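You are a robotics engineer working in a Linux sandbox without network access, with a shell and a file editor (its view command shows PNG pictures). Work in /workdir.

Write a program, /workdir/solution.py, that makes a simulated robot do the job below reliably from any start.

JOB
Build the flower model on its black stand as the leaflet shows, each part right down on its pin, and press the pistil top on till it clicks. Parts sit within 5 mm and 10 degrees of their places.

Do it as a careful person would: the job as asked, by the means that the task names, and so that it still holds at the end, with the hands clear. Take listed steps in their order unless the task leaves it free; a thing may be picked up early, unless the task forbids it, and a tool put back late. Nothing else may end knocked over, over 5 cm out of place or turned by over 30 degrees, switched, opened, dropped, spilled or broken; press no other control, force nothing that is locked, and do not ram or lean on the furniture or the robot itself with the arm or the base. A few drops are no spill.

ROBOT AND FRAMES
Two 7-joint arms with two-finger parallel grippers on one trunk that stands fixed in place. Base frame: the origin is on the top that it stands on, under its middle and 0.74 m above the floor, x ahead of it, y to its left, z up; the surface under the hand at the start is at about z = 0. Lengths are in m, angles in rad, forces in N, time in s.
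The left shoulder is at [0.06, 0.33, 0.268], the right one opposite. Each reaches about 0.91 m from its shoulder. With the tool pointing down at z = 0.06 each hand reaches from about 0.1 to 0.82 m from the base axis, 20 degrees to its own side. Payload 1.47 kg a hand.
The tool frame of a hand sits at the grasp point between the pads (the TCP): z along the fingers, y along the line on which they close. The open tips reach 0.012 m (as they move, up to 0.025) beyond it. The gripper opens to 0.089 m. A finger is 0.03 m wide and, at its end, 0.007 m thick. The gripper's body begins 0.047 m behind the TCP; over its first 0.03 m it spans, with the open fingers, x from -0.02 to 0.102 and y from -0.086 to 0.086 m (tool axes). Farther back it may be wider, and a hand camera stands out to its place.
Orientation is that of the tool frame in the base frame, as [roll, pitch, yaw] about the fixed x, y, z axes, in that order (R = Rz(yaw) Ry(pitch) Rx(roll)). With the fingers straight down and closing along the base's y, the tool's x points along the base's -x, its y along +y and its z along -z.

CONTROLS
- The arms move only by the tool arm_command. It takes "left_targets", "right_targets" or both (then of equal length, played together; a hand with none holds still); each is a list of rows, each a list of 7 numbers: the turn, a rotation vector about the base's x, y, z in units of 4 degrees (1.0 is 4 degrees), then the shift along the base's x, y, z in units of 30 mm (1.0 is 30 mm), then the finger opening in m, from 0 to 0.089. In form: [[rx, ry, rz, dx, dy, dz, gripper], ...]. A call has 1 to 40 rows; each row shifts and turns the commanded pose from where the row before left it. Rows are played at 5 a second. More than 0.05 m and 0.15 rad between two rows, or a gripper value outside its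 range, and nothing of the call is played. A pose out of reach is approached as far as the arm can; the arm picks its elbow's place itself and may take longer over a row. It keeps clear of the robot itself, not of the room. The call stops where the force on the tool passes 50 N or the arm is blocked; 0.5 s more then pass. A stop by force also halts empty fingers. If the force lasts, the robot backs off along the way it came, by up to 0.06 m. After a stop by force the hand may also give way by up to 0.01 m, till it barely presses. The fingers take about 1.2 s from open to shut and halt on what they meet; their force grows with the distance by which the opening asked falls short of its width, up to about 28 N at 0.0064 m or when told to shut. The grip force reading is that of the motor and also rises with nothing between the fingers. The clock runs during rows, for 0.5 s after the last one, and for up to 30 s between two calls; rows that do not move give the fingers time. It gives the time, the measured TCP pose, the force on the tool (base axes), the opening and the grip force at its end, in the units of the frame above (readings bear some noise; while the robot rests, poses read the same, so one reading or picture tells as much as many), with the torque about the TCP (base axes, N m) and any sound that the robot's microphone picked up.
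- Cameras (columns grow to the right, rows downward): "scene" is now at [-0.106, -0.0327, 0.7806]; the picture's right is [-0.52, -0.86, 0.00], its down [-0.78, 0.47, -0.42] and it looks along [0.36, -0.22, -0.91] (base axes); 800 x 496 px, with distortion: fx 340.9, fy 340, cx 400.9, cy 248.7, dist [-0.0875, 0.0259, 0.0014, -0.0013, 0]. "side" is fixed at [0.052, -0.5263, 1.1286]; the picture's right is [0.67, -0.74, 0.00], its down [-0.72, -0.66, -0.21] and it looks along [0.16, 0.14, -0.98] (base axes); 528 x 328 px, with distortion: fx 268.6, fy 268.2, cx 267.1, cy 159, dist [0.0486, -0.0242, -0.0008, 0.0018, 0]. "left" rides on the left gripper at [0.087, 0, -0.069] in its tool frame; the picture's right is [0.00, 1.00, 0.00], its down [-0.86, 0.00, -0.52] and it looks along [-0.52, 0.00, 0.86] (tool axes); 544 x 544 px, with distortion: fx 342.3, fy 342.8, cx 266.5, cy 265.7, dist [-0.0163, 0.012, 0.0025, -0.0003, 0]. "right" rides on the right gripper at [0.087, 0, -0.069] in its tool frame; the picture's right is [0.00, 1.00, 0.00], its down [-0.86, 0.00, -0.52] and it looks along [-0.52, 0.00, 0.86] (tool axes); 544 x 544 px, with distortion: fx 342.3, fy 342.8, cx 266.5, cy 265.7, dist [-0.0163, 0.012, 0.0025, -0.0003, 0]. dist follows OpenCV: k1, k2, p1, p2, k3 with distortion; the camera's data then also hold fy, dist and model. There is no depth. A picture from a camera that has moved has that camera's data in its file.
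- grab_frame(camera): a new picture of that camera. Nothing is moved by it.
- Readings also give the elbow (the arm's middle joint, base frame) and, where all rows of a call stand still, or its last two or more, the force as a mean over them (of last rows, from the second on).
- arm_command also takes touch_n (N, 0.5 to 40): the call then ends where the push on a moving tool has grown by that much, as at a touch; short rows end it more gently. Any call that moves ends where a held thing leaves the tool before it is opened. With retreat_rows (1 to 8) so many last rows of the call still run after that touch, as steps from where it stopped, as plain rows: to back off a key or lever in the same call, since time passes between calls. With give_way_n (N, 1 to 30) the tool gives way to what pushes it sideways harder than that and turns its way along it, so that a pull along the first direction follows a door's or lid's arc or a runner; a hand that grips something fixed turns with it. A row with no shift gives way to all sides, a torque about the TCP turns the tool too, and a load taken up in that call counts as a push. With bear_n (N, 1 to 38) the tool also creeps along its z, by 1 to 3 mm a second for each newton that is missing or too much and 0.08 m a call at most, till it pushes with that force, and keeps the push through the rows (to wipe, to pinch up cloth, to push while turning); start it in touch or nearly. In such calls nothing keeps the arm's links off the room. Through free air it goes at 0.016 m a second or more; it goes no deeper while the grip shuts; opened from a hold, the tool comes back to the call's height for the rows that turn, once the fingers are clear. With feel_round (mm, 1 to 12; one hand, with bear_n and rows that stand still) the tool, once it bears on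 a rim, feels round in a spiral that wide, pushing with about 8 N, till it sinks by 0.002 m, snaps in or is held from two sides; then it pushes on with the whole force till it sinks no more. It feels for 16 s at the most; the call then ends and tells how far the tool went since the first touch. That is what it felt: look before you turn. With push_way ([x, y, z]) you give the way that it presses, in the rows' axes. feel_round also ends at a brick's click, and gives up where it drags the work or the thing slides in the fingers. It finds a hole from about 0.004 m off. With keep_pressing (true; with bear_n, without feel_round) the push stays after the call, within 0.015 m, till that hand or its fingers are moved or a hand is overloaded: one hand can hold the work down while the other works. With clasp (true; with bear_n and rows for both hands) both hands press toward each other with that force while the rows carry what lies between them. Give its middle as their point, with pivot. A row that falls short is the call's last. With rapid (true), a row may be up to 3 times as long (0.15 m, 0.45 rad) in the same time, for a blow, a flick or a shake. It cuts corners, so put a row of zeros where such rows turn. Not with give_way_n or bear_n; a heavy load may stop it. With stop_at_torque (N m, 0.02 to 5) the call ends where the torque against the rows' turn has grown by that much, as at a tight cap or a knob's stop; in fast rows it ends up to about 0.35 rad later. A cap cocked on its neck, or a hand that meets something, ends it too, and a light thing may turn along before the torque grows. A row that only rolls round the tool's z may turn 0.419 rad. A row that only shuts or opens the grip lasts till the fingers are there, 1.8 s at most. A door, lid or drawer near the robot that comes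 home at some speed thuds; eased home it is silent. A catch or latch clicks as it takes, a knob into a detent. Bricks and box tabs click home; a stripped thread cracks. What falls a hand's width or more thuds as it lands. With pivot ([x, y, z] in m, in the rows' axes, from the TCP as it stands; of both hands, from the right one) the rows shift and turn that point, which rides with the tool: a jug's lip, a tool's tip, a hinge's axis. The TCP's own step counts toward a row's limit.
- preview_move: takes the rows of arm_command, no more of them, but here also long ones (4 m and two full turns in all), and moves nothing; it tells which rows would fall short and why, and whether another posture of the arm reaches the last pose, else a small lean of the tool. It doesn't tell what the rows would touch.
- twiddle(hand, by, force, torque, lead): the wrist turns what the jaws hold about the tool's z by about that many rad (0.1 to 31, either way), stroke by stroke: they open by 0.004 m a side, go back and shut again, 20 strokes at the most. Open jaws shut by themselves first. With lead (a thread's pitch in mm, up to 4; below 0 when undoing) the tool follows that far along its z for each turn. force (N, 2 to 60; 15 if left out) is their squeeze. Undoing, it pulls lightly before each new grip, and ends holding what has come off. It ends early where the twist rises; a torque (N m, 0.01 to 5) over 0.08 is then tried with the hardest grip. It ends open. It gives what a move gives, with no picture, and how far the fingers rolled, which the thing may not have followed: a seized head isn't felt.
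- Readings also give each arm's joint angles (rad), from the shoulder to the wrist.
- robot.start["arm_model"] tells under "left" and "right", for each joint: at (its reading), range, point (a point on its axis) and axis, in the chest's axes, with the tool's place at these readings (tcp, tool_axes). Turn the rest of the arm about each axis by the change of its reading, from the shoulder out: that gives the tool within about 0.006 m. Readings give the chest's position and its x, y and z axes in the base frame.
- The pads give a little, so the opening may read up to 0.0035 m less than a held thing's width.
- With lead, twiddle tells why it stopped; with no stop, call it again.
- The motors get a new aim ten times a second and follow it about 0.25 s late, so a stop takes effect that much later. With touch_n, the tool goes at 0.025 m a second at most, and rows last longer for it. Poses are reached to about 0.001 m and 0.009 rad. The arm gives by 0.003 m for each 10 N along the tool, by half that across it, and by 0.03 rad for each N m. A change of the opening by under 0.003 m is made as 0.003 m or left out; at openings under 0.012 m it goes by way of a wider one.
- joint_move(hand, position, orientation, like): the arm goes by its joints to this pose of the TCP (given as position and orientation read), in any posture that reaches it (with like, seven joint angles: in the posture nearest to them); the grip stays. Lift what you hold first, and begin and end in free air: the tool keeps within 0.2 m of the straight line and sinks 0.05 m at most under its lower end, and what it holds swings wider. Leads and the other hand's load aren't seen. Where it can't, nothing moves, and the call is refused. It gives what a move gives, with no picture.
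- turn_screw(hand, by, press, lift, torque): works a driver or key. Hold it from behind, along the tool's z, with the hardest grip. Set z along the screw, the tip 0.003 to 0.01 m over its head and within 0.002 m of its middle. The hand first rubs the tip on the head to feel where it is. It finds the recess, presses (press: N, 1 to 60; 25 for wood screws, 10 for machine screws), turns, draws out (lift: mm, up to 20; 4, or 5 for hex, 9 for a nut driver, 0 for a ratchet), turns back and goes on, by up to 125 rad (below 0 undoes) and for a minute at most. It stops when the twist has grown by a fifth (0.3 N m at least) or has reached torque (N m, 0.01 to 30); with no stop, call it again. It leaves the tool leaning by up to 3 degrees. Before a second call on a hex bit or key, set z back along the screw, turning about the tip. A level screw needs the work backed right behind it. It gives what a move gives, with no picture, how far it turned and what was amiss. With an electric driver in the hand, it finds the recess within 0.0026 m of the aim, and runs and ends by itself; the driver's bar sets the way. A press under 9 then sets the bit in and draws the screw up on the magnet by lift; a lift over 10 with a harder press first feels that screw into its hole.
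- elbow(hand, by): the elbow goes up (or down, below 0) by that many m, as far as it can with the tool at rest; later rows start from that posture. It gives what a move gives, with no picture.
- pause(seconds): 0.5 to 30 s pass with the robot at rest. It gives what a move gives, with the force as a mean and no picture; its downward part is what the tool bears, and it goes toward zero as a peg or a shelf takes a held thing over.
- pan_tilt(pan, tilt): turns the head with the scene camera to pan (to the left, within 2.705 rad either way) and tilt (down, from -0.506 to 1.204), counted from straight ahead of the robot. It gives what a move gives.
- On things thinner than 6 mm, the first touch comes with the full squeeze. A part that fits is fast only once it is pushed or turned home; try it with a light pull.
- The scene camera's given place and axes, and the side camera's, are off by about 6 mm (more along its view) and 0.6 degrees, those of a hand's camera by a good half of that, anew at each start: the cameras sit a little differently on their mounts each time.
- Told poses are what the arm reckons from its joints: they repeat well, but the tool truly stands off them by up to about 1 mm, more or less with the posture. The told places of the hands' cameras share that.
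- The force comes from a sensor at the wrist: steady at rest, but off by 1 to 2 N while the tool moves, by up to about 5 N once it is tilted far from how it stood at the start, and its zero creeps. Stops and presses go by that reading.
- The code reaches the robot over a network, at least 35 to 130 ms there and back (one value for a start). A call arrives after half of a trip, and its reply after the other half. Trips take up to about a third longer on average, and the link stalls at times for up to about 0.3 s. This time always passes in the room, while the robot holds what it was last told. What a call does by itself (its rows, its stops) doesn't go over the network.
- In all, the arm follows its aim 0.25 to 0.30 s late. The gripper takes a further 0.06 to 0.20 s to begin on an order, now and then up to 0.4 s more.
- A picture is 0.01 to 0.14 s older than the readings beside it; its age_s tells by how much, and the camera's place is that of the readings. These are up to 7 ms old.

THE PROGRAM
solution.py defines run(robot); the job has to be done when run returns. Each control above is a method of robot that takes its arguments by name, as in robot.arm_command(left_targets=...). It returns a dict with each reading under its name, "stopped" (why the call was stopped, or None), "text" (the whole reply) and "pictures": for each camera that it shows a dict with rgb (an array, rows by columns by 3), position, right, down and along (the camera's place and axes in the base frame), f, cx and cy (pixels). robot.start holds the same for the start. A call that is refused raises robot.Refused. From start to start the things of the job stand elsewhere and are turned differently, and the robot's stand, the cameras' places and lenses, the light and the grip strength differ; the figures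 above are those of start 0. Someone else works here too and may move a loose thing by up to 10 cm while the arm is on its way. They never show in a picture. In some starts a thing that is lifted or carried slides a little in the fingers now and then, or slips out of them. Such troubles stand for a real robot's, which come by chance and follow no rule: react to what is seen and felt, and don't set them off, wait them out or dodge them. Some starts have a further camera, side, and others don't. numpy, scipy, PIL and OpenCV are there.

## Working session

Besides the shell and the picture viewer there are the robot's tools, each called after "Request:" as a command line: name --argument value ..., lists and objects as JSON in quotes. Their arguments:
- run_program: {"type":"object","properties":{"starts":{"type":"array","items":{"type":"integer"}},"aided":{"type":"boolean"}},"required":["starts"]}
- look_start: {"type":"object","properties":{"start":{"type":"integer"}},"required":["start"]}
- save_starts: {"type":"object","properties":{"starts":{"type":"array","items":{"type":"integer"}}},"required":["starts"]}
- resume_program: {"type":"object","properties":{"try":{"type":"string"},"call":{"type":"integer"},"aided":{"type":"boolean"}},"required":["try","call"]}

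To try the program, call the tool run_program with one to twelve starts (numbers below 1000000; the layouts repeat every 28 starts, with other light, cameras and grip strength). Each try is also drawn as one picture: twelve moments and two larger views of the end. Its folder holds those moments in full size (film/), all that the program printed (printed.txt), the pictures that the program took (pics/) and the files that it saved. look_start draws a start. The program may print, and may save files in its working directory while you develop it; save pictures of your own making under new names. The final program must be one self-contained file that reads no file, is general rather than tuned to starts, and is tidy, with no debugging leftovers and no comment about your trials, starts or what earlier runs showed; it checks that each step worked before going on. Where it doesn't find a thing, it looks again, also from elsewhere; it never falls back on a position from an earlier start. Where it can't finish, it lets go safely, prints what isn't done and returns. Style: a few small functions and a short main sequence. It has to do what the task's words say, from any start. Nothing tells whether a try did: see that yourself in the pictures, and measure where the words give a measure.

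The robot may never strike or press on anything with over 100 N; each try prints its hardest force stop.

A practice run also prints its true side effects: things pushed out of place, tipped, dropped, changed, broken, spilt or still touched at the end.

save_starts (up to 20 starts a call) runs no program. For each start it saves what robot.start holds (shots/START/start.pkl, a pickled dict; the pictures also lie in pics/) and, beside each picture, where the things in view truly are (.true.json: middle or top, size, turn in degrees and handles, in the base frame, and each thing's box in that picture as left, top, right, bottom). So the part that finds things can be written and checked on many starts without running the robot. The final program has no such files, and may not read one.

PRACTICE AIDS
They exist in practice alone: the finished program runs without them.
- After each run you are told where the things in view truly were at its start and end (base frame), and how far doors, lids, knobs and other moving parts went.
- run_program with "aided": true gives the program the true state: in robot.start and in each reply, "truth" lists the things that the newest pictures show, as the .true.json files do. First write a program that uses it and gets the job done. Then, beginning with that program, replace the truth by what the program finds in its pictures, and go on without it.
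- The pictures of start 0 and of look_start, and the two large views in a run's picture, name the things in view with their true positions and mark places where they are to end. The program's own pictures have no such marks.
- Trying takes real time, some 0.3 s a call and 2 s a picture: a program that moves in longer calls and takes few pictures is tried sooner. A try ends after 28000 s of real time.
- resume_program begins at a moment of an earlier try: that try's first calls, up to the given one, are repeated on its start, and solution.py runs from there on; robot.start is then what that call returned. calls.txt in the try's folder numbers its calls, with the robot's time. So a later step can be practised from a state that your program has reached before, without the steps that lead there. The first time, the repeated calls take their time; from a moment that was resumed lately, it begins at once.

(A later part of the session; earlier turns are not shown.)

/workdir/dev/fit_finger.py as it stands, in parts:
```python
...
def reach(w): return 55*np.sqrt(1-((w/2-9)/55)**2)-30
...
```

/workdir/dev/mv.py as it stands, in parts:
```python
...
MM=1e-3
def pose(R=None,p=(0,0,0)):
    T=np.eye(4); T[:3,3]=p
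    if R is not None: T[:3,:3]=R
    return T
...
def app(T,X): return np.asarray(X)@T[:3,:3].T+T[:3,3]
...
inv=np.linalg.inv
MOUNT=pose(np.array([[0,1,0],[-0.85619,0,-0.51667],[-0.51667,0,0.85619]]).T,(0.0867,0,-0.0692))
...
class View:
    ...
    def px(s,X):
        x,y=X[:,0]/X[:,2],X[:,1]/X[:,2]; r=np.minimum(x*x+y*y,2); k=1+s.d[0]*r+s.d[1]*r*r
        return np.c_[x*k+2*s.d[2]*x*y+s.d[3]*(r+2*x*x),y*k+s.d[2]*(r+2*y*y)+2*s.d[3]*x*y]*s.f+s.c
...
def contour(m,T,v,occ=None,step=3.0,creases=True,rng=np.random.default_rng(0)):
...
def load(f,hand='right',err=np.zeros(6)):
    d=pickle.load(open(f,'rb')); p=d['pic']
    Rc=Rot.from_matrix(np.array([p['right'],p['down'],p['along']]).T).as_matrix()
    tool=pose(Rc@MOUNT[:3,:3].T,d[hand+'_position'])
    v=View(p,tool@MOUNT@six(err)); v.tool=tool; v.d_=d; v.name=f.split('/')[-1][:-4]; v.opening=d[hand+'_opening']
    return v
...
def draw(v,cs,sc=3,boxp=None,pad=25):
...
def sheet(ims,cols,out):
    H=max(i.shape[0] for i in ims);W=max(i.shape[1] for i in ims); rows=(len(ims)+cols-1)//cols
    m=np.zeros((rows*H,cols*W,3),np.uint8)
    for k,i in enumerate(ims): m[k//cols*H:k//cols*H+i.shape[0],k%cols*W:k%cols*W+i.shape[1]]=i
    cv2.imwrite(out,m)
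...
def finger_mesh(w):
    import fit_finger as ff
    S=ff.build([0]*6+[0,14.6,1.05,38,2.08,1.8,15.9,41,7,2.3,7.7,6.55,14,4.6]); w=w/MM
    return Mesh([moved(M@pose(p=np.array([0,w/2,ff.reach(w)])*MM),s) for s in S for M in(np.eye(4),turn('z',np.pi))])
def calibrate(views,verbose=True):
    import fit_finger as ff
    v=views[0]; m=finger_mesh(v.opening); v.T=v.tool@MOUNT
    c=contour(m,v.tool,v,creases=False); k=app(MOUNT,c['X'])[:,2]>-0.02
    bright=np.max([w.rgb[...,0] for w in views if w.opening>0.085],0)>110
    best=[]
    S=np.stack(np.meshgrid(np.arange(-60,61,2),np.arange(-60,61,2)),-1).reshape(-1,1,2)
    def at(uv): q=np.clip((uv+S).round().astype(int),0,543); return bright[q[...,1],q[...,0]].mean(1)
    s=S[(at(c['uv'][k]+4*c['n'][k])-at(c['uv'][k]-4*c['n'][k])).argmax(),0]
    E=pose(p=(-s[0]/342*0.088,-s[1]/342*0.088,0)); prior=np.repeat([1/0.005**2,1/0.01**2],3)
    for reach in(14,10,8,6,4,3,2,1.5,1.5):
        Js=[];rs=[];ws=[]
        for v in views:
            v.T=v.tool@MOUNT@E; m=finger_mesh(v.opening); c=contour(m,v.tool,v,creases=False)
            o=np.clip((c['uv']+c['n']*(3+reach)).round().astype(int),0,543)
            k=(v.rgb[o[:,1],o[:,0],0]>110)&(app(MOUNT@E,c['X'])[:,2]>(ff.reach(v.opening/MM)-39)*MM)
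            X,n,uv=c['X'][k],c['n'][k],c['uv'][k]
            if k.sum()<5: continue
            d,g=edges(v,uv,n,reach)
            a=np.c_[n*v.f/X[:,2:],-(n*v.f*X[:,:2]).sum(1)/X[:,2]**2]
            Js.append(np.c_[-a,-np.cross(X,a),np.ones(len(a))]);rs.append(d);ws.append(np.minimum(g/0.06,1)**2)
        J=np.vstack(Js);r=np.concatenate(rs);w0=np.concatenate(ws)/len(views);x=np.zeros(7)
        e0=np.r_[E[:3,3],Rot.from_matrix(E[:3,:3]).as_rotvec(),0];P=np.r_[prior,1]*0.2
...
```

```bash
cd /workdir && cat dev/fit_finger.py dev/fit_stand.py dev/fit_blade.py dev/fit2.py; tail -30 solution.py; ls runs/006_start7 runs/005_start12 runs/004_start12
```

```text
import sys,glob; sys.path.insert(0,'/workdir/dev')
from mv import *
P=dict(dx=(0,1),dy=(0,1),dz=(0,1),rx=(0,.1),ry=(0,.1),rz=(0,.1),y0=(0,1),pw=(15,1),pe=(1,1),pl=(38,2),pt=(2,1),pc=(1.5,1),bw=(16,1),bl=(39,2),bt=(7,1),bc=(2,1),rw=(8,2),re=(7,2),rt=(13,2),rc=(5,2))
names=list(P)
def reach(w): return 55*np.sqrt(1-((w/2-9)/55)**2)-30
def plate(hw,z0,z1,c,y0,y1):
    o=[(hw,z1-c),(hw-c,z1),(c-hw,z1),(-hw,z1-c),(-hw,z0+c),(c-hw,z0),(hw-c,z0),(hw,z0+c)][::-1]
    return loft([[(x,y,z) for x,z in o] for y in(y0,y1)])
def build(z):
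    g=type('G',(),dict(zip(names,z)))
    S=[plate(g.pw,-g.pl,-g.pe,g.pc,g.y0,g.pt),plate(g.bw,-g.bl,0,g.bc,g.pt,g.bt),plate(g.rw,-45,-g.re,g.rc,g.bt,g.rt)]
    return [(v*MM,f) for v,f in S]
def place(z,v):
    w=v.opening/MM
    return v.tool@six(np.r_[z[:3]*MM,np.radians(z[3:6])])@v.M@pose(p=np.array([0,w/2,reach(w)])*MM)
if __name__=='__main__':
    views=[]
    for f in sorted(glob.glob('runs/005_start12/own_*.pkl'))[1:]:
        for M in(np.eye(4),turn('z',np.pi)):
            v=load(f,err=ERR12);v.M=M;views.append(v)
    z0=np.array([P[n][0] for n in names],float); sig=[P[n][1] for n in names]
    def keep(m,c,v):
        X=m.V[m.E[c['e'],0]]*(1-c['t'][:,None])+m.V[m.E[c['e'],1]]*c['t'][:,None]
        o=c['uv']+c['n']*5; o=np.clip(o.round().astype(int),0,543)
        return (v.rgb[o[:,1],o[:,0],0]>90)&(X[:,2]>-0.040)
    z=shapefit(build,z0,sig,views,place,(6,5,4,3,3,2,2,2,1.5,1.5,1.5),viewsig=(1e-5,1e-5),creases=False,keep=keep,step=1.5)
    print({n:round(float(a),2) for n,a in zip(names,z)})
    m=Mesh(build(z))
    sheet([draw(v,[contour(m,place(z,v),v,creases=False)],600,pad=5) for v in [views[i] for i in(0,6,11)]],3,'my/a.png')
    g=[load(f'runs/005_start12/{n}.pkl','left') for n in('grip_0_0_13','grip_0_0_open','grip_2_0_13')]
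    ims=[]
    for v,ax in zip(g,(1,1,0)):
        T=pose(Rot.from_euler('xyz',v.d_['right_orientation']).as_matrix(),v.d_['right_position'])
        us=np.arange(-110,111,0.4)*MM; zs=np.arange(-200,35,0.4)*MM
        U,Z=np.meshgrid(us,zs); X=np.zeros((U.size,3));X[:,ax]=U.ravel();X[:,2]=Z.ravel()
        im=cv2.remap(v.rgb[:,:,::-1],v.proj(app(T,X)).reshape(*U.shape,2).astype(np.float32),None,cv2.INTER_CUBIC)
        for u in range(-100,101,20): cv2.line(im,(int((u+110)/.4),0),(int((u+110)/.4),999),(255,100,0),1); cv2.putText(im,str(u),(int((u+110)/.4)+2,12),0,0.4,(0,0,255))
        for u in range(-180,35,20): cv2.line(im,(0,int((u+200)/.4)),(999,int((u+200)/.4)),(255,100,0),1); cv2.putText(im,str(u),(0,int((u+200)/.4)-2),0,0.4,(0,0,255))
        ims.append(im)
    sheet(ims,3,'my/b.png')
    a=cv2.imread('my/a.png');b=cv2.imread('my/b.png'); sheet([a,b],1,'my/a.png')
import sys,glob; sys.path.insert(0,'/workdir/dev')
from mv import *
P=dict(x=(317.6,2),y=(50.7,2),z=(0,0),yaw=(-178.15,2),rb=(100,2),hb=(18.5,2),cb=(3,1),rd=(71.5,2),zd=(70.5,2),td=(3,1),rs=(40.5,2),zs=(78.7,2),ra=(57.6,2),wa=(7.5,1),
  rleaf=(88,2),aleaf=(52,2),rsep=(61.5,2),rpet=(50,2),rsta=(31,2),fl=(4.4,1),ft=(1.4,.5),fh=(15.5,2),fc=(2,1),fl2=(3.2,1),ft2=(.6,.5),sr=(1.9,.5),sh=(12.8,2),cr=(2.4,.5),ch=(36.8,2),fhl=(16,2),fhp=(16,2),rd2=(70,1),td2=(6,1))
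names=list(P)
def build(z):
    p=dict(zip(names,z)); g=type('G',(),p)
    S=[lathe([(g.rb,0),(g.rb,g.hb-g.cb),(g.rb-g.cb,g.hb)],72),lathe([(g.rd-6,g.zd-g.td2-1),(g.rd,g.zd-g.td),(g.rd2,g.zd)],72),lathe([(g.rs,g.zd),(g.rs,g.zs)],48)]
    def flat(h): return taper([(g.fl,g.ft,0),(g.fl,g.ft,h-g.fc),(g.fl2,g.ft2,h)])
    def rnd(r,h): return lathe([(r,0),(r,h-2.5),(r*.45,h)],12)
    for k in range(5):
        a=np.radians(72*k)
        S.append(moved(turn('z',a),box((g.rs-3,-g.wa,g.zd),(g.ra,g.wa,g.zs))))
        S.append(moved(turn('z',a)@pose(p=(g.rpet,0,g.zs)),flat(g.fhp)))
        S.append(moved(turn('z',a+np.pi/5)@pose(p=(g.rsep,0,g.zd)),flat(g.fh)))
        S.append(moved(turn('z',a+np.pi/5)@pose(p=(g.rsta,0,g.zs)),rnd(g.sr,g.sh)))
    for s in(1,-1): S.append(moved(turn('z',np.pi+s*np.radians(g.aleaf))@pose(p=(g.rleaf,0,g.hb)),flat(g.fhl)))
    S.append(moved(pose(p=(0,0,g.zs)),rnd(g.cr,g.ch)))
    return [(v*MM,f) for v,f in S]
def place(z,v): return turn('z',np.radians(z[3]+90),z[:3]*MM)
if __name__=='__main__':
    views=[load(f,err=ERR12) for f in sorted(glob.glob('runs/004_start12/stand_*.pkl'))]
    z0=np.array([P[n][0] for n in names],float); sig=[P[n][1] for n in names]
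    z=z0
    if len(sys.argv)>1: z=shapefit(build,z0,sig,views,place,(4,4,3,3,2,2,2,1.5,1.5,1.5))
    print({n:round(float(a),2) for n,a in zip(names,z)})
    m=Mesh(build(z),0.9)
    sheet([draw(v,[contour(m,place(z,v),v)],900,pad=5) for v in [views[i] for i in(4,10)]],2,'my/a.png')
import sys,glob; sys.path.insert(0,'/workdir/dev')
from mv import *
np.set_printoptions(suppress=True,linewidth=150)
def make(views,T0,blk,tab,thick,place=None,occ=own,n=15,reaches=(9,8,6,5,4,3,3,2,2,2,1.5,1.5),posesig=(2,2,.3,1,1,2),show=None,blksig=1.5,tabsig=(1,4,4,3)):
    tab=np.array(tab,float); K=len(tab)
    z0=np.r_[np.zeros(6),blk,thick,tab.ravel()]
    sig=np.r_[posesig,[blksig]*3,0.5,np.tile(tabsig,K)]; sig[-4]=3
    def build(z): return mm([box((-z[6]/2,-z[7]/2,0),(z[6]/2,z[7]/2,z[8])),blade(z[10:].reshape(-1,4),z[9],n)])
    def pl(z,v): return (T0(v) if callable(T0) else T0)@six(np.r_[z[:3]*MM,np.radians(z[3:6])])
    def reg(z): return np.diff(z[10:].reshape(-1,4),3,axis=0).ravel()*1.0
    z=shapefit(build,z0,sig,views,pl,reaches,occ=occ,reg=reg)
    print('pose',z[:6].round(2),'block',z[6:9].round(2),'thick',z[9].round(2)); print(z[10:].reshape(-1,4).round(1).tolist())
    m=Mesh(build(z)); print('bbox',m.V.min(0).round(4),m.V.max(0).round(4),np.ptp(m.V,axis=0).round(4))
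    sheet([draw(v,[contour(m,pl(z,v),v,occ(v))],450,pad=8) for v in (show or views)[:8]],4,'my/a.png')
    return z
if __name__=='__main__':
    views=[load(f,err=ERR12) for f in sorted(glob.glob('runs/004_start12/sepal_*.pkl'))]
    make(views,turn('z',np.radians(1),(0.3890,-0.1645,0.0098)),(14,13,22),[(5,20,6,0),(13,25,9,1),(21,28,11.5,2),(30,30,12.3,3),(39,30,11.5,2.5),(48,28,9,2),(57,24,5,1),(65,19,.5,0)],2)
import sys,glob; sys.path.insert(0,'/workdir/dev')
from fit_blade import *
L=lambda pat:[load(f) for f in sorted(glob.glob(pat))]
if __name__=='__main__':
    calibrate(L('runs/004_start12/stand_*.pkl')); calibrate(L('runs/005_start12/own_*.pkl')[:0:-1])
    views=L('runs/006_start7/leaf_*.pkl'); calibrate(views)
    make(views,turn('z',0,(0.2435,-0.633,0.0098)),(15.5,13,23),[(7,22,4,0),(17,28,13,1),(28,33,20,3),(40,35,23,4),(52,35,22,4),(64,33,17,3),(76,30,10,1.5),(88,26,.5,0)],2,show=views[::2]+views[-1:])
    a=cv2.imread('my/a.png')
    views=L('runs/006_start7/petal_*.pkl'); calibrate(views)
    make(views,turn('z',np.radians(-1),(0.261,-0.0523,0.0098)),(15.5,13,24),[(7,23,4,0),(19,27,20,3),(31,32,30,6),(43,37,36,8),(55,41,39,9),(67,45,37,8),(79,48,29,5),(90,51,13,1)],2,show=views[::2]+views[-2:])
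    sheet([a,cv2.imread('my/a.png')],1,'my/a.png')
    x.shot(h, name)

def go(x, h, p, R, name=''):
    k = Kin(x.r.start, h); q0 = np.array(x.last[h + '_joint angles'])
    q = k.solve(np.array(p, float), R, q0)
    if q is None:
        print(name, 'no ik'); return False
    try:
        x.jmove(h, p, R, like=list(q))
    except x.r.Refused as e:
        print(name, 'refused', e); return False
    return True
def camgo(x, h, target, dist, yaw, tilt):
    R = down(yaw, tilt); al = R @ np.array([-0.5176, 0, 0.8556])
    return go(x, h, np.array(target) - al * dist - R @ CAMP, R)
def grip(x, h, g):
    x.grip[h] = g
    x.last = x.r.arm_command(**{h + '_targets': [[0, 0, 0, 0, 0, 0, g]] * 3})
    print('grip', h, g, x.last[h + '_opening'], x.last[h + '_grip_force'], x.last['clock'])
def roll(R, a): return R @ Rot.from_euler('z', a).as_matrix()

def run(robot):
    x = X(robot)
    x.move('left', [0.30, 0.45, 0.36], down(0))
    V = [(0,-0.54,0.17),(0,0,0.17),(1.57,0,0.17),(3.14,0,0.17),(-1.57,0,0.17),(0.8,0.4,0.19),(1.57,0.55,0.19),(-0.8,0.4,0.19),(-1.57,0.55,0.19),(2.4,0.4,0.19),(-2.4,0.4,0.19),(0,0.55,0.19)]
    for nm, T in [('leaf', [0.284, -0.633, 0.029]), ('petal', [0.303, -0.053, 0.036]), ('pistil', [0.181, -0.463, 0.012]), ('cup', [0.05, -0.44, 0.012]), ('core', [0.559, -0.52, 0.012])]:
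        n = 0
        for yaw, tilt, d in V:
            if nm in ('cup', 'core') and tilt > 0.3 and n % 2: n += 1; continue
            view(x, 'right', T, d + (0.02 if nm == 'petal' else 0), yaw, tilt, f'{nm}_{n:02d}', 0.2); n += 1
runs/004_start12:
ba.pk
calls.txt
film
film.png
pics
printed.txt
sepal_01.pkl
sepal_01.png
sepal_02.pkl
sepal_02.png
sepal_03.pkl
sepal_03.png
sepal_04.pkl
sepal_04.png
sepal_05.pkl
sepal_05.png
sepal_06.pkl
sepal_06.png
sepal_07.pkl
sepal_07.png
sepal_08.pkl
sepal_08.png
solution.py
stamen_00.pkl
stamen_00.png
stamen_01.pkl
stamen_01.png
stamen_02.pkl
stamen_02.png
stamen_03.pkl
stamen_03.png
stamen_04.pkl
stamen_04.png
stamen_06.pkl
stamen_06.png
stamen_07.pkl
stamen_07.png
stand_00.pkl
stand_00.png
stand_01.pkl
stand_01.png
stand_02.pkl
stand_02.png
stand_03.pkl
stand_03.png
stand_04.pkl
stand_04.png
stand_06.pkl
stand_06.png
stand_07.pkl
stand_07.png
stand_08.pkl
stand_08.png
stand_09.pkl
stand_09.png
stand_10.pkl
stand_10.png
stand_11.pkl
stand_11.png
stand_12.pkl
stand_12.png
stand_13.pkl
stand_13.png
stand_14.pkl
stand_14.png
stand_15.pkl
stand_15.png

runs/005_start12:
calls.txt
film
film.png
grip_-2_0_13.pkl
grip_-2_0_13.png
grip_-2_0_45.pkl
grip_-2_0_45.png
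grip_-2_0_open.pkl
grip_-2_0_open.png
grip_0_0_13.pkl
grip_0_0_13.png
grip_0_0_45.pkl
grip_0_0_45.png
grip_0_0_open.pkl
grip_0_0_open.png
grip_2_0_13.pkl
grip_2_0_13.png
grip_2_0_45.pkl
grip_2_0_45.png
grip_2_0_open.pkl
grip_2_0_open.png
grip_3_0_13.pkl
grip_3_0_13.png
grip_3_0_45.pkl
grip_3_0_45.png
grip_3_0_open.pkl
grip_3_0_open.png
own_00.pkl
own_00.png
own_12.pkl
own_12.png
own_20.pkl
own_20.png
own_35.pkl
own_35.png
own_50.pkl
own_50.png
own_70.pkl
own_70.png
own_89.pkl
own_89.png
pics
printed.txt
solution.py

runs/006_start7:
calls.txt
cup_06.pkl
cup_06.png
film
film.png
leaf_00.pkl
leaf_00.png
leaf_01.pkl
leaf_01.png
leaf_02.pkl
leaf_02.png
leaf_03.pkl
leaf_03.png
leaf_04.pkl
leaf_04.png
leaf_05.pkl
leaf_05.png
leaf_06.pkl
leaf_06.png
leaf_07.pkl
leaf_07.png
leaf_08.pkl
leaf_08.png
leaf_09.pkl
leaf_09.png
leaf_10.pkl
leaf_10.png
leaf_11.pkl
leaf_11.png
petal_00.pkl
petal_00.png
petal_01.pkl
petal_01.png
petal_02.pkl
petal_02.png
petal_03.pkl
petal_03.png
petal_04.pkl
petal_04.png
petal_06.pkl
petal_06.png
petal_07.pkl
petal_07.png
petal_08.pkl
petal_08.png
petal_09.pkl
petal_09.png
petal_10.pkl
petal_10.png
petal_11.pkl
petal_11.png
pics
pistil_00.pkl
pistil_00.png
pistil_05.pkl
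pistil_05.png
pistil_06.pkl
pistil_06.png
pistil_09.pkl
pistil_09.png
pistil_10.pkl
pistil_10.png
printed.txt
solution.py
```

View /workdir/start0/pics/000_scene.png

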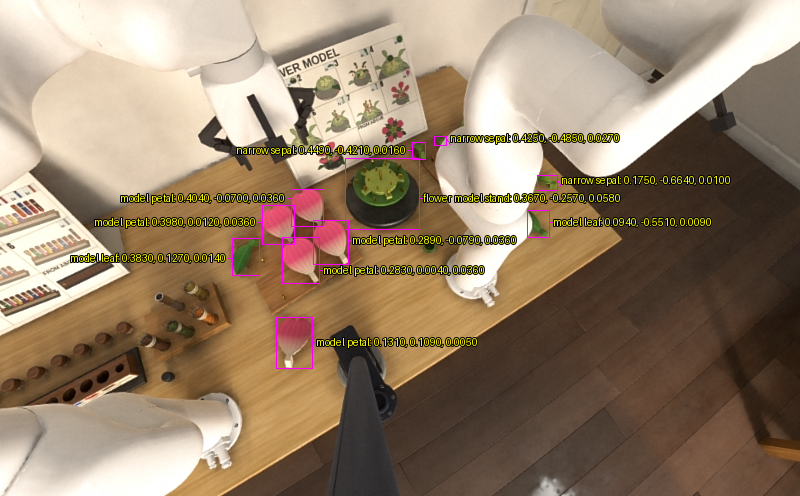

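View /workdir/my/m0.png

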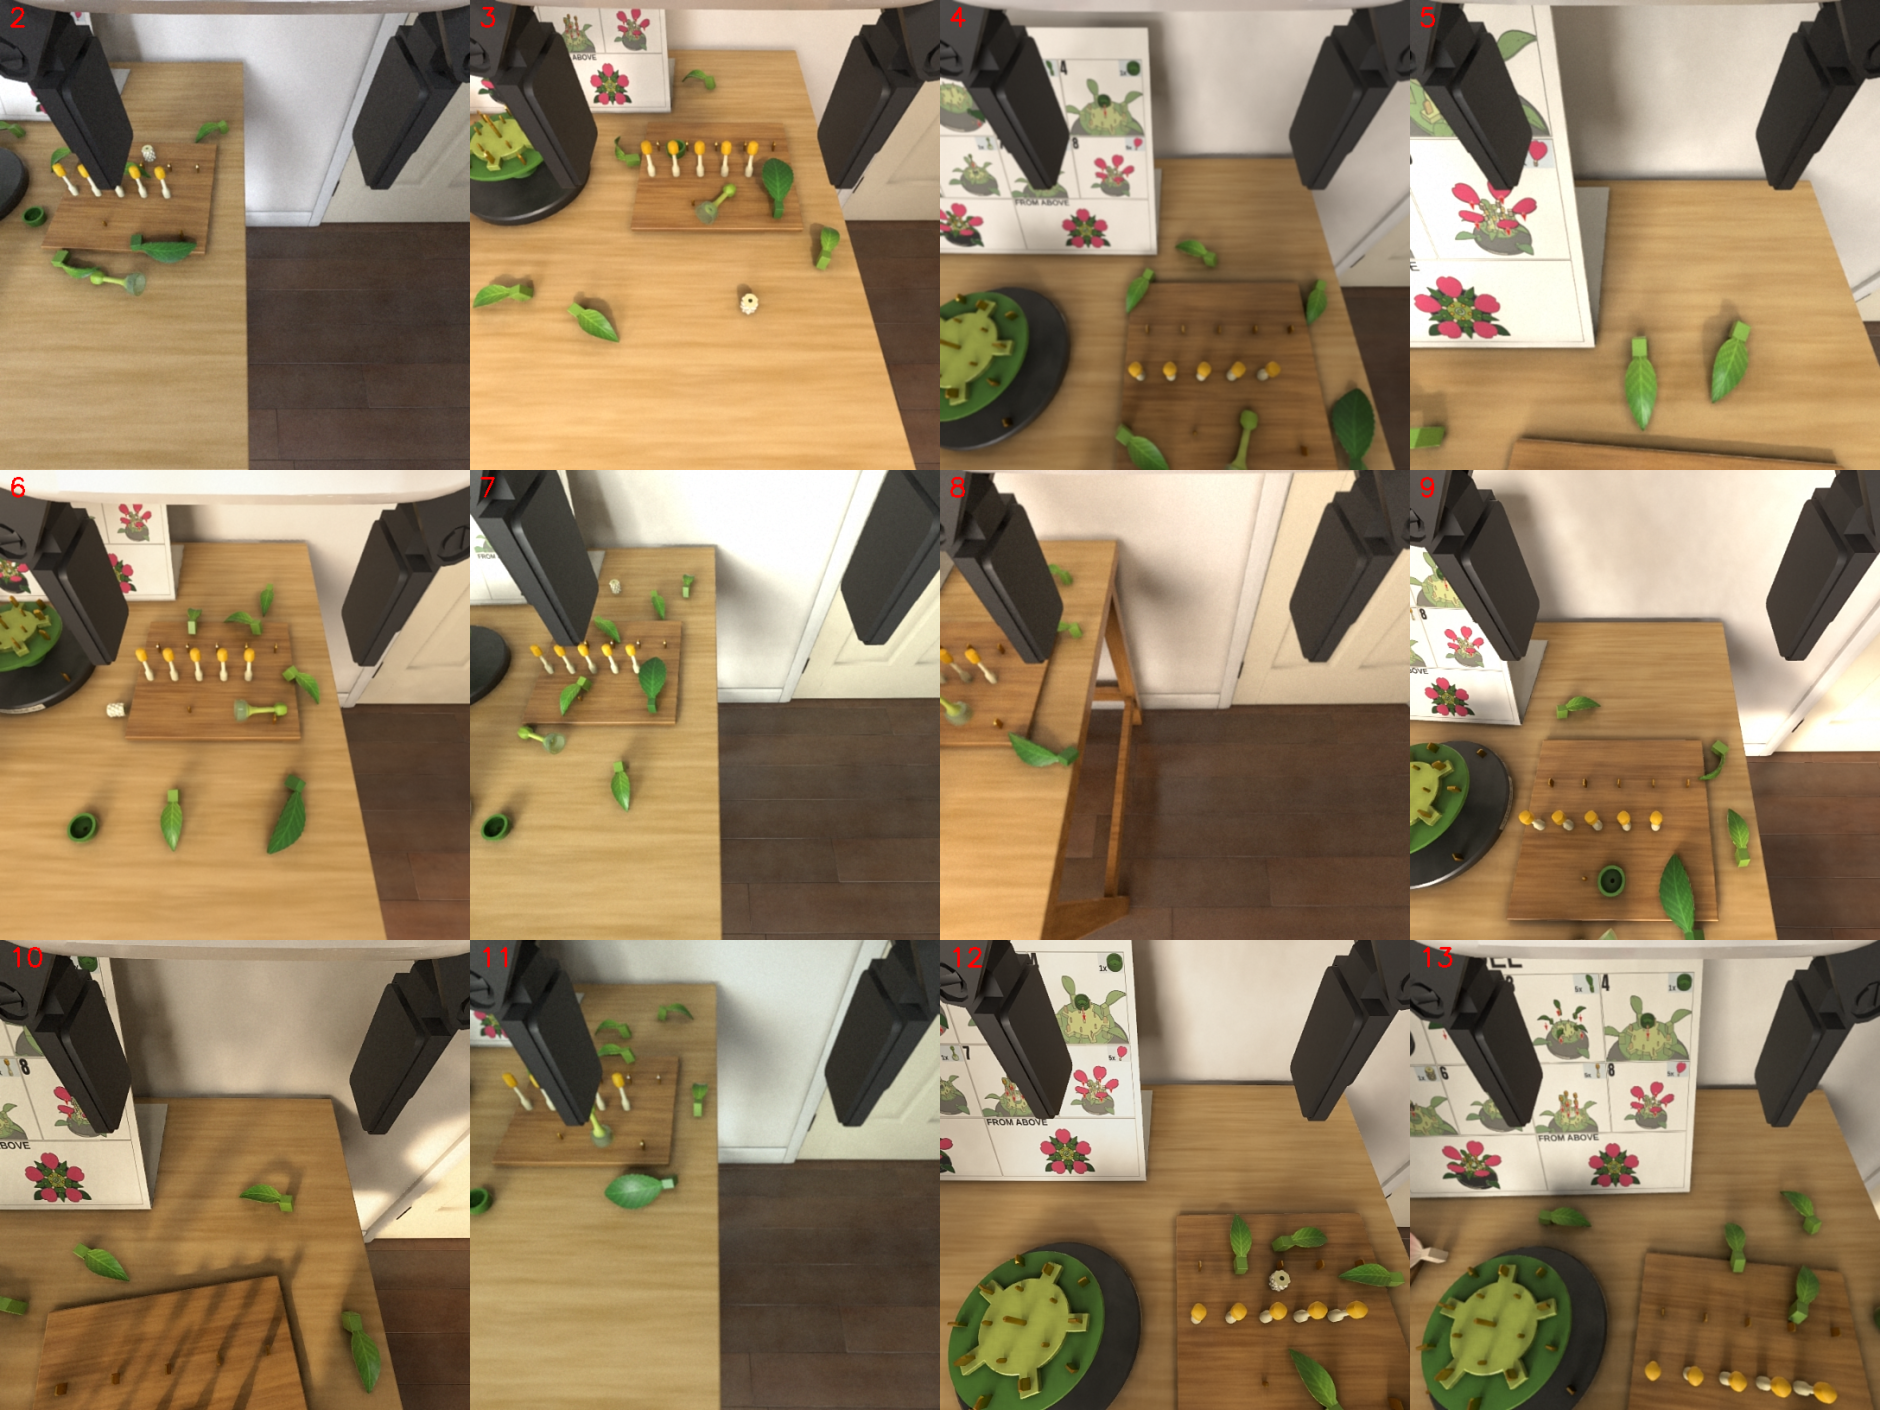

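```bash
cd /workdir && cat > dev/chk_cal.py <<'E'
import sys,glob; sys.path.insert(0,'/workdir/dev')
from mv import *
L=lambda pat:[load(f) for f in sorted(glob.glob(pat))]
views=L('runs/006_start7/leaf_*.pkl'); e=calibrate(views)
print([round(v.opening,4) for v in views])
ims=[]
for v in (views[1],views[3]):
    c=contour(finger_mesh(v.opening),v.tool,v,creases=False)
    ims.append(draw(v,[c],1.8,boxp=(0,200,543,543)))
views=L('runs/004_start12/stand_*.pkl'); e=calibrate(views)
for v in (views[1],views[3]):
    c=contour(finger_mesh(v.opening),v.tool,v,creases=False)
    ims.append(draw(v,[c],1.8,boxp=(0,200,543,543)))
sheet(ims,2,'my/a.png')
E
python dev/chk_cal.py
```

```text
calib [-14 -24] [3.8  4.98 3.26] [0.398 0.104 0.246] bias -0.26 med 0.38
[0.0888, 0.0888, 0.0888, 0.0888, 0.0888, 0.0888, 0.0888, 0.0888, 0.0888, 0.0888, 0.0888, 0.0888]
calib [-2  4] [-0.58 -1.01 -0.55] [ 0.253  0.415 -0.542] bias -0.04 med 0.16
```

View /workdir/my/a.png

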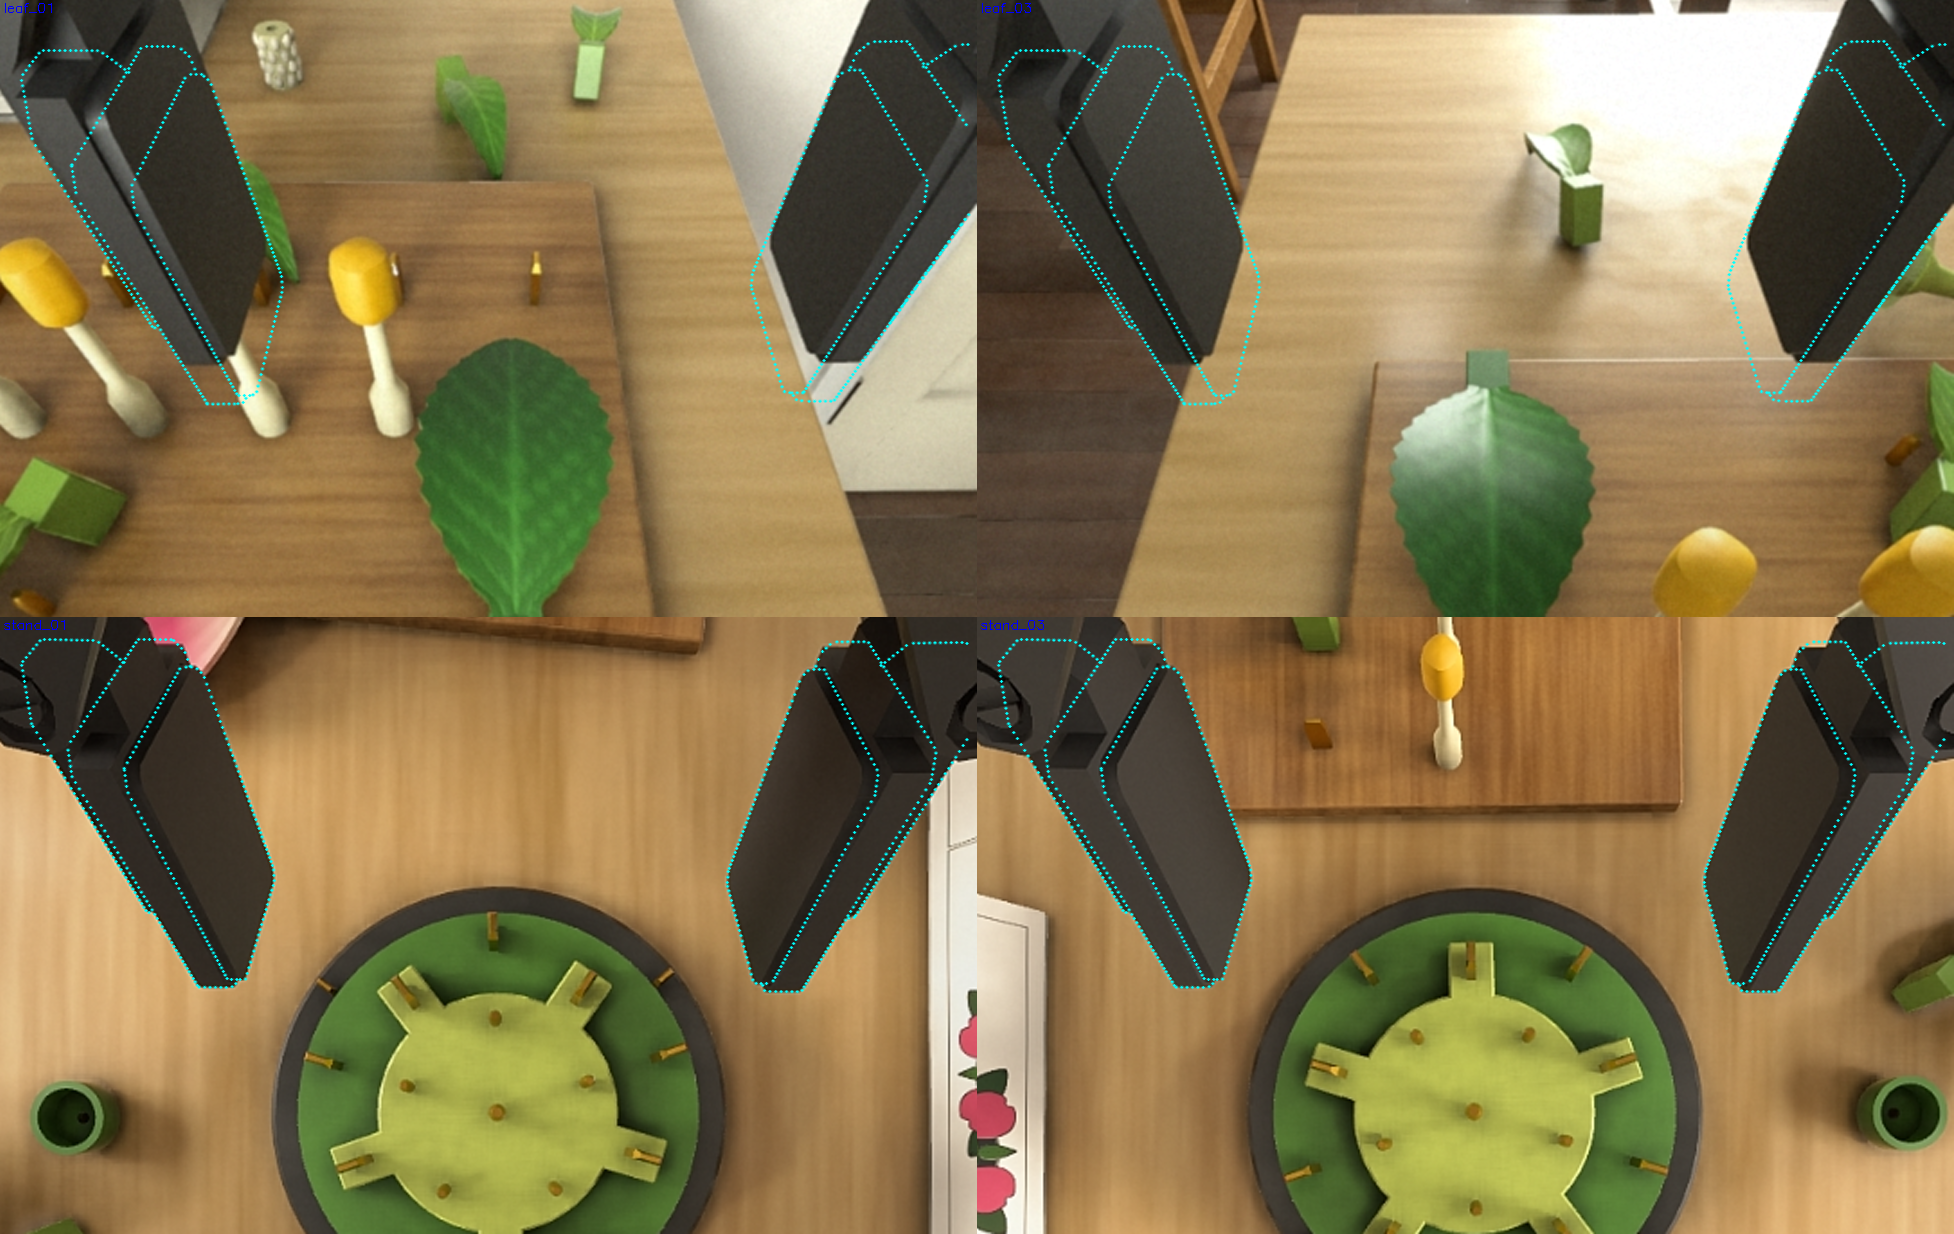

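```bash
cd /workdir && python - <<'E'
import re
s=open('dev/mv.py').read()
a=s.index("    c=contour(m,v.tool,v,creases=False); k=app(MOUNT,c['X'])")
b=s.index("    E=pose(p=(-s[0]/342")
s=s[:a]+'''    mask=np.zeros((544,544),np.uint8); uv=v.px(app(inv(MOUNT),m.V))
    for t in uv[m.F]: cv2.fillConvexPoly(mask,t.round().astype(np.int32),1)
    top=v.px(app(inv(MOUNT),[[0,0,0.012]]))[0,1]
    band=cv2.blur(mask.astype(np.float32),(3,3))-cv2.blur(mask.astype(np.float32),(15,15)); band[int(top)+60:]=0
    dark=(np.percentile([w.rgb[...,0] for w in views if w.opening>0.085],70,axis=0)<105).astype(np.float32)
    sc=cv2.matchTemplate(cv2.copyMakeBorder(dark,60,60,60,60,cv2.BORDER_REPLICATE),band,cv2.TM_CCORR)
    s=np.array(np.unravel_index(sc.argmax(),sc.shape))[::-1]-60
'''+s[b:]
open('dev/mv.py','w').write(s)
E
python dev/chk_cal.py; python dev/fit2.py
```

```text
calib [5 8] [ 0.45 -0.73  3.7 ] [ 0.78  -0.139 -0.742] bias 0.98 med 0.73
[0.0888, 0.0888, 0.0888, 0.0888, 0.0888, 0.0888, 0.0888, 0.0888, 0.0888, 0.0888, 0.0888, 0.0888]
calib [-3  7] [-0.59 -1.01 -0.55] [ 0.25   0.417 -0.543] bias -0.04 med 0.16
calib [-3  7] [-0.59 -1.01 -0.55] [ 0.25   0.417 -0.543] bias -0.04 med 0.16
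calib [-3  6] [-0.39 -0.91 -0.72] [ 0.264  0.336 -0.546] bias -0.05 med 0.16
calib [5 8] [ 0.45 -0.73  3.7 ] [ 0.78  -0.139 -0.742] bias 0.98 med 0.73
n 3301 median |r| 0.61 view corr mm [0.29 0.43 0.04]
pose [-0.03 -3.52 -0.45 -0.45  0.3   2.74] block [16.08 13.23 18.85] thick 0.14
[[7.3, 18.7, 7.0, 2.8], [17.4, 24.6, 16.4, 2.0], [28.3, 29.5, 22.0, 1.8], [39.8, 32.9, 24.1, 1.7], [51.6, 34.0, 22.6, 1.2], [63.6, 33.1, 17.5, 0.8], [76.4, 29.5, 10.1, 0.1], [90.2, 23.4, 0.2, -0.1]]
bbox [-0.008  -0.0241  0.    ] [0.0903 0.0241 0.0353] [0.0983 0.0483 0.0353]
calib [4 8] [-0.45  0.19  3.82] [ 0.725  0.028 -1.505] bias 0.9 med 0.61
n 3571 median |r| 0.434 view corr mm [0.33 0.64 0.16]
pose [-1.57 -4.92 -0.39 -1.64  1.67  0.7 ] block [24.62 12.99 23.63] thick 0.11
[[6.3, 19.0, 8.0, 3.8], [18.1, 23.8, 21.4, 4.0], [30.5, 29.0, 31.0, 4.1], [43.0, 33.9, 37.7, 3.7], [55.7, 39.0, 41.2, 3.5], [68.5, 44.0, 40.3, 3.6], [81.2, 48.2, 32.4, 3.9], [93.6, 50.3, 15.1, 3.2]]
bbox [-0.0123 -0.0414  0.    ] [0.0936 0.0414 0.0536] [0.1059 0.0828 0.0536]
```

View /workdir/my/a.png

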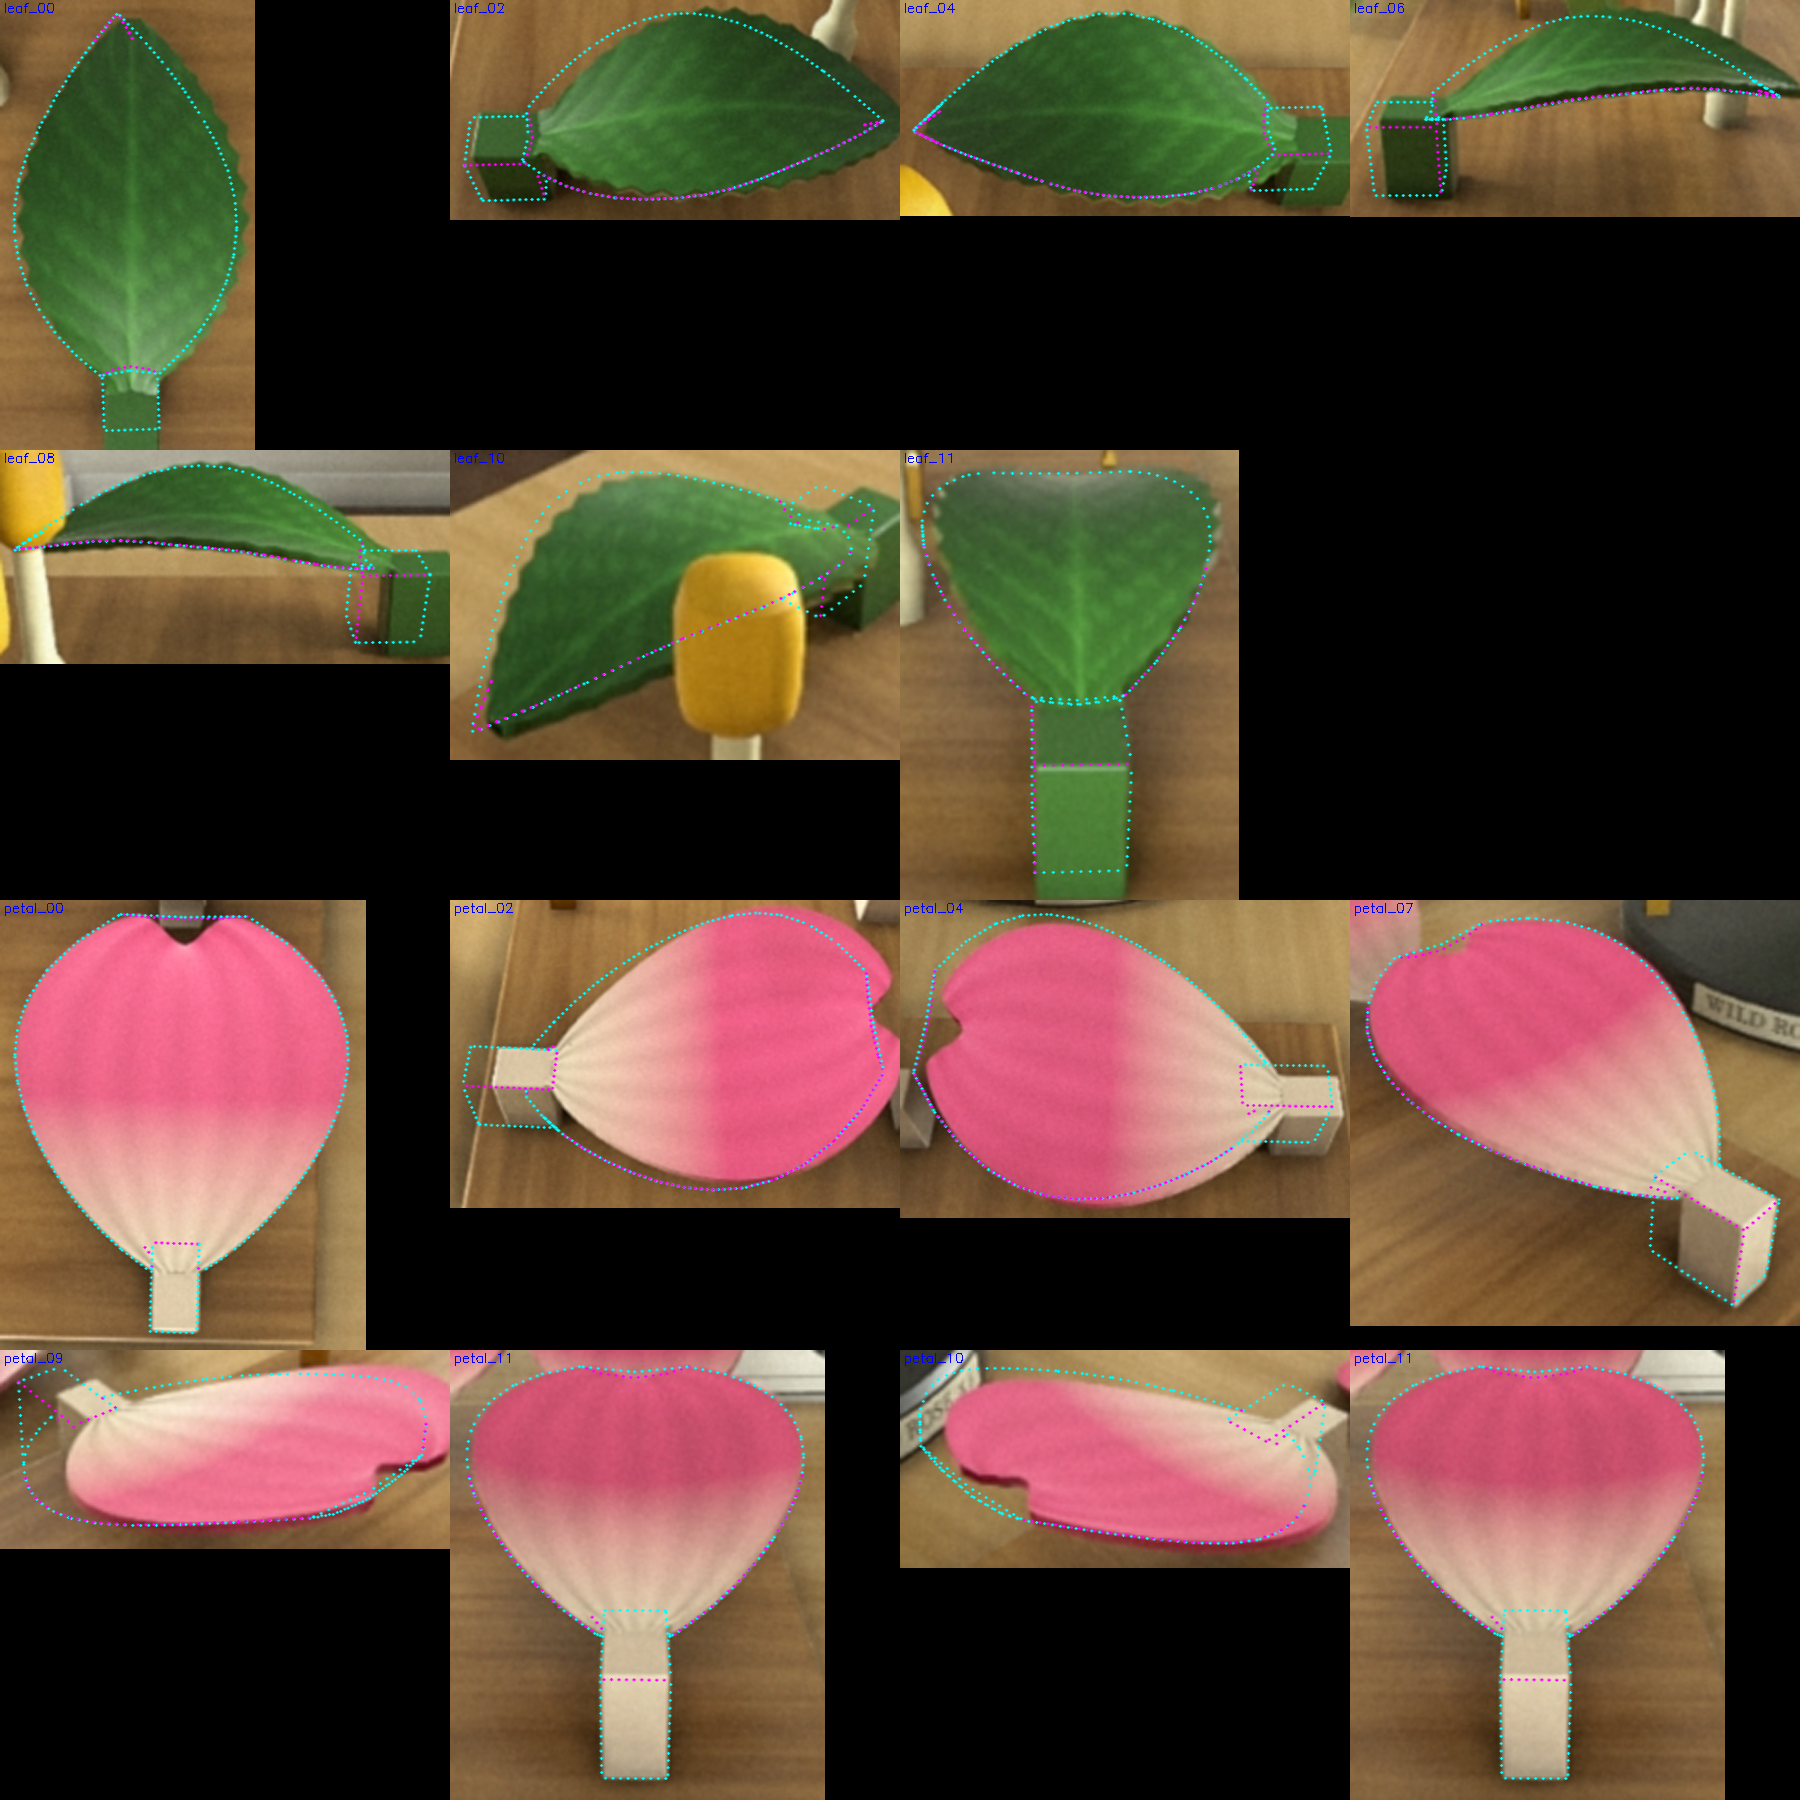

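```bash
cd /workdir && python - <<'E'
s=open('dev/mv.py').read()
a=s.index("    mask=np.zeros((544,544),np.uint8); uv=v.px")
b=s.index("prior=np.repeat([1/0.005")
s=s[:a]+'''    def outline(m,v):
        mask=np.zeros((544,544),np.uint8); uv=v.px(app(inv(v.T)@v.tool,m.V))
        for t in uv[m.F]: cv2.fillConvexPoly(mask,t.round().astype(np.int32),1)
        c=contour(m,v.tool,v,creases=False); o=np.clip((c['uv']+2*c['n']).round().astype(int),0,543)
        k=(mask[o[:,1],o[:,0]]==0)&(app(inv(v.tool)@v.T,c['X'])[:,2]>(ff.reach(v.opening/MM)-36)*MM)
        return {a:b[k] for a,b in c.items()}
    c=outline(m,v)
    lit=cv2.GaussianBlur(np.clip(np.percentile([w.rgb[...,0] for w in views if w.opening>0.085],70,axis=0),60,130).astype(np.float32),(0,0),1.5)
    g=np.arange(-9,9.1,1.0)*MM; S=np.stack(np.meshgrid(g,g,g),-1).reshape(-1,1,3)
    uv=v.px((c['X'][::2]-S).reshape(-1,3)).reshape(len(S),-1,2)
    def at(uv): q=np.clip(uv.round().astype(int),0,543); return lit[q[...,1],q[...,0]].mean(1)
    s=S[(at(uv+4*c['n'][::2])-at(uv-4*c['n'][::2])).argmax(),0]
    E=pose(p=s); '''+s[b:]
s=s.replace("for reach in(14,10,8,6,4,3,2,1.5,1.5):","for reach in(6,5,4,3,2,1.5,1.5):")
s=s.replace("m=finger_mesh(v.opening); c=contour(m,v.tool,v,creases=False)\n            o=","m=finger_mesh(v.opening); c=outline(m,v)\n            o=")
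open('dev/mv.py','w').write(s)
E
python dev/chk_cal.py; python dev/fit2.py
```

```text
calib [0.004 0.001 0.009] [ 3.560e+00 -1.000e-02  1.123e+01] [0.242 0.174 0.154] bias -0.24 med 0.14
[0.0888, 0.0888, 0.0888, 0.0888, 0.0888, 0.0888, 0.0888, 0.0888, 0.0888, 0.0888, 0.0888, 0.0888]
calib [ 0.001 -0.002  0.   ] [-0.34 -0.98 -0.59] [ 0.26   0.32  -0.504] bias -0.09 med 0.12
calib [ 0.001 -0.002  0.   ] [-0.34 -0.98 -0.59] [ 0.26   0.32  -0.504] bias -0.09 med 0.12
calib [ 0.001 -0.001  0.   ] [-0.39 -0.92 -0.75] [ 0.251  0.334 -0.547] bias -0.07 med 0.15
calib [0.004 0.001 0.009] [ 3.56 -0.01 11.23] [0.242 0.174 0.154] bias -0.24 med 0.14
n 3290 median |r| 0.336 view corr mm [0.11 0.16 0.08]
pose [-0.53  0.33  0.16 -0.06  1.09 -0.02] block [15.28 12.26 20.99] thick 1.7
[[6.9, 20.4, 3.8, 0.4], [16.8, 26.0, 12.8, 0.7], [27.5, 30.5, 19.1, 1.7], [39.0, 33.7, 22.3, 2.4], [51.0, 35.1, 22.1, 2.5], [63.2, 34.3, 18.3, 1.8], [75.7, 31.3, 11.6, 1.1], [88.0, 26.5, 1.6, 0.6]]
bbox [-0.0076 -0.0227  0.    ] [0.0886 0.0227 0.0384] [0.0963 0.0453 0.0384]
calib [0.004 0.001 0.009] [ 3.64  0.   11.23] [0.249 0.136 0.177] bias -0.26 med 0.14
n 3543 median |r| 0.253 view corr mm [0.1  0.14 0.18]
pose [-1.4   0.19  0.11 -0.21  2.08 -0.41] block [16.14 12.68 23.25] thick 1.72
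[[8.2, 21.7, 7.4, 1.1], [18.9, 26.2, 19.7, 1.3], [30.7, 31.4, 29.2, 1.4], [43.0, 37.0, 36.0, 1.3], [55.7, 42.5, 39.2, 1.2], [68.5, 47.4, 37.8, 1.3], [81.0, 50.6, 30.0, 1.9], [91.2, 51.6, 13.8, 2.9]]
bbox [-0.0081 -0.0392  0.    ] [0.0913 0.0392 0.0553] [0.0994 0.0785 0.0553]
```

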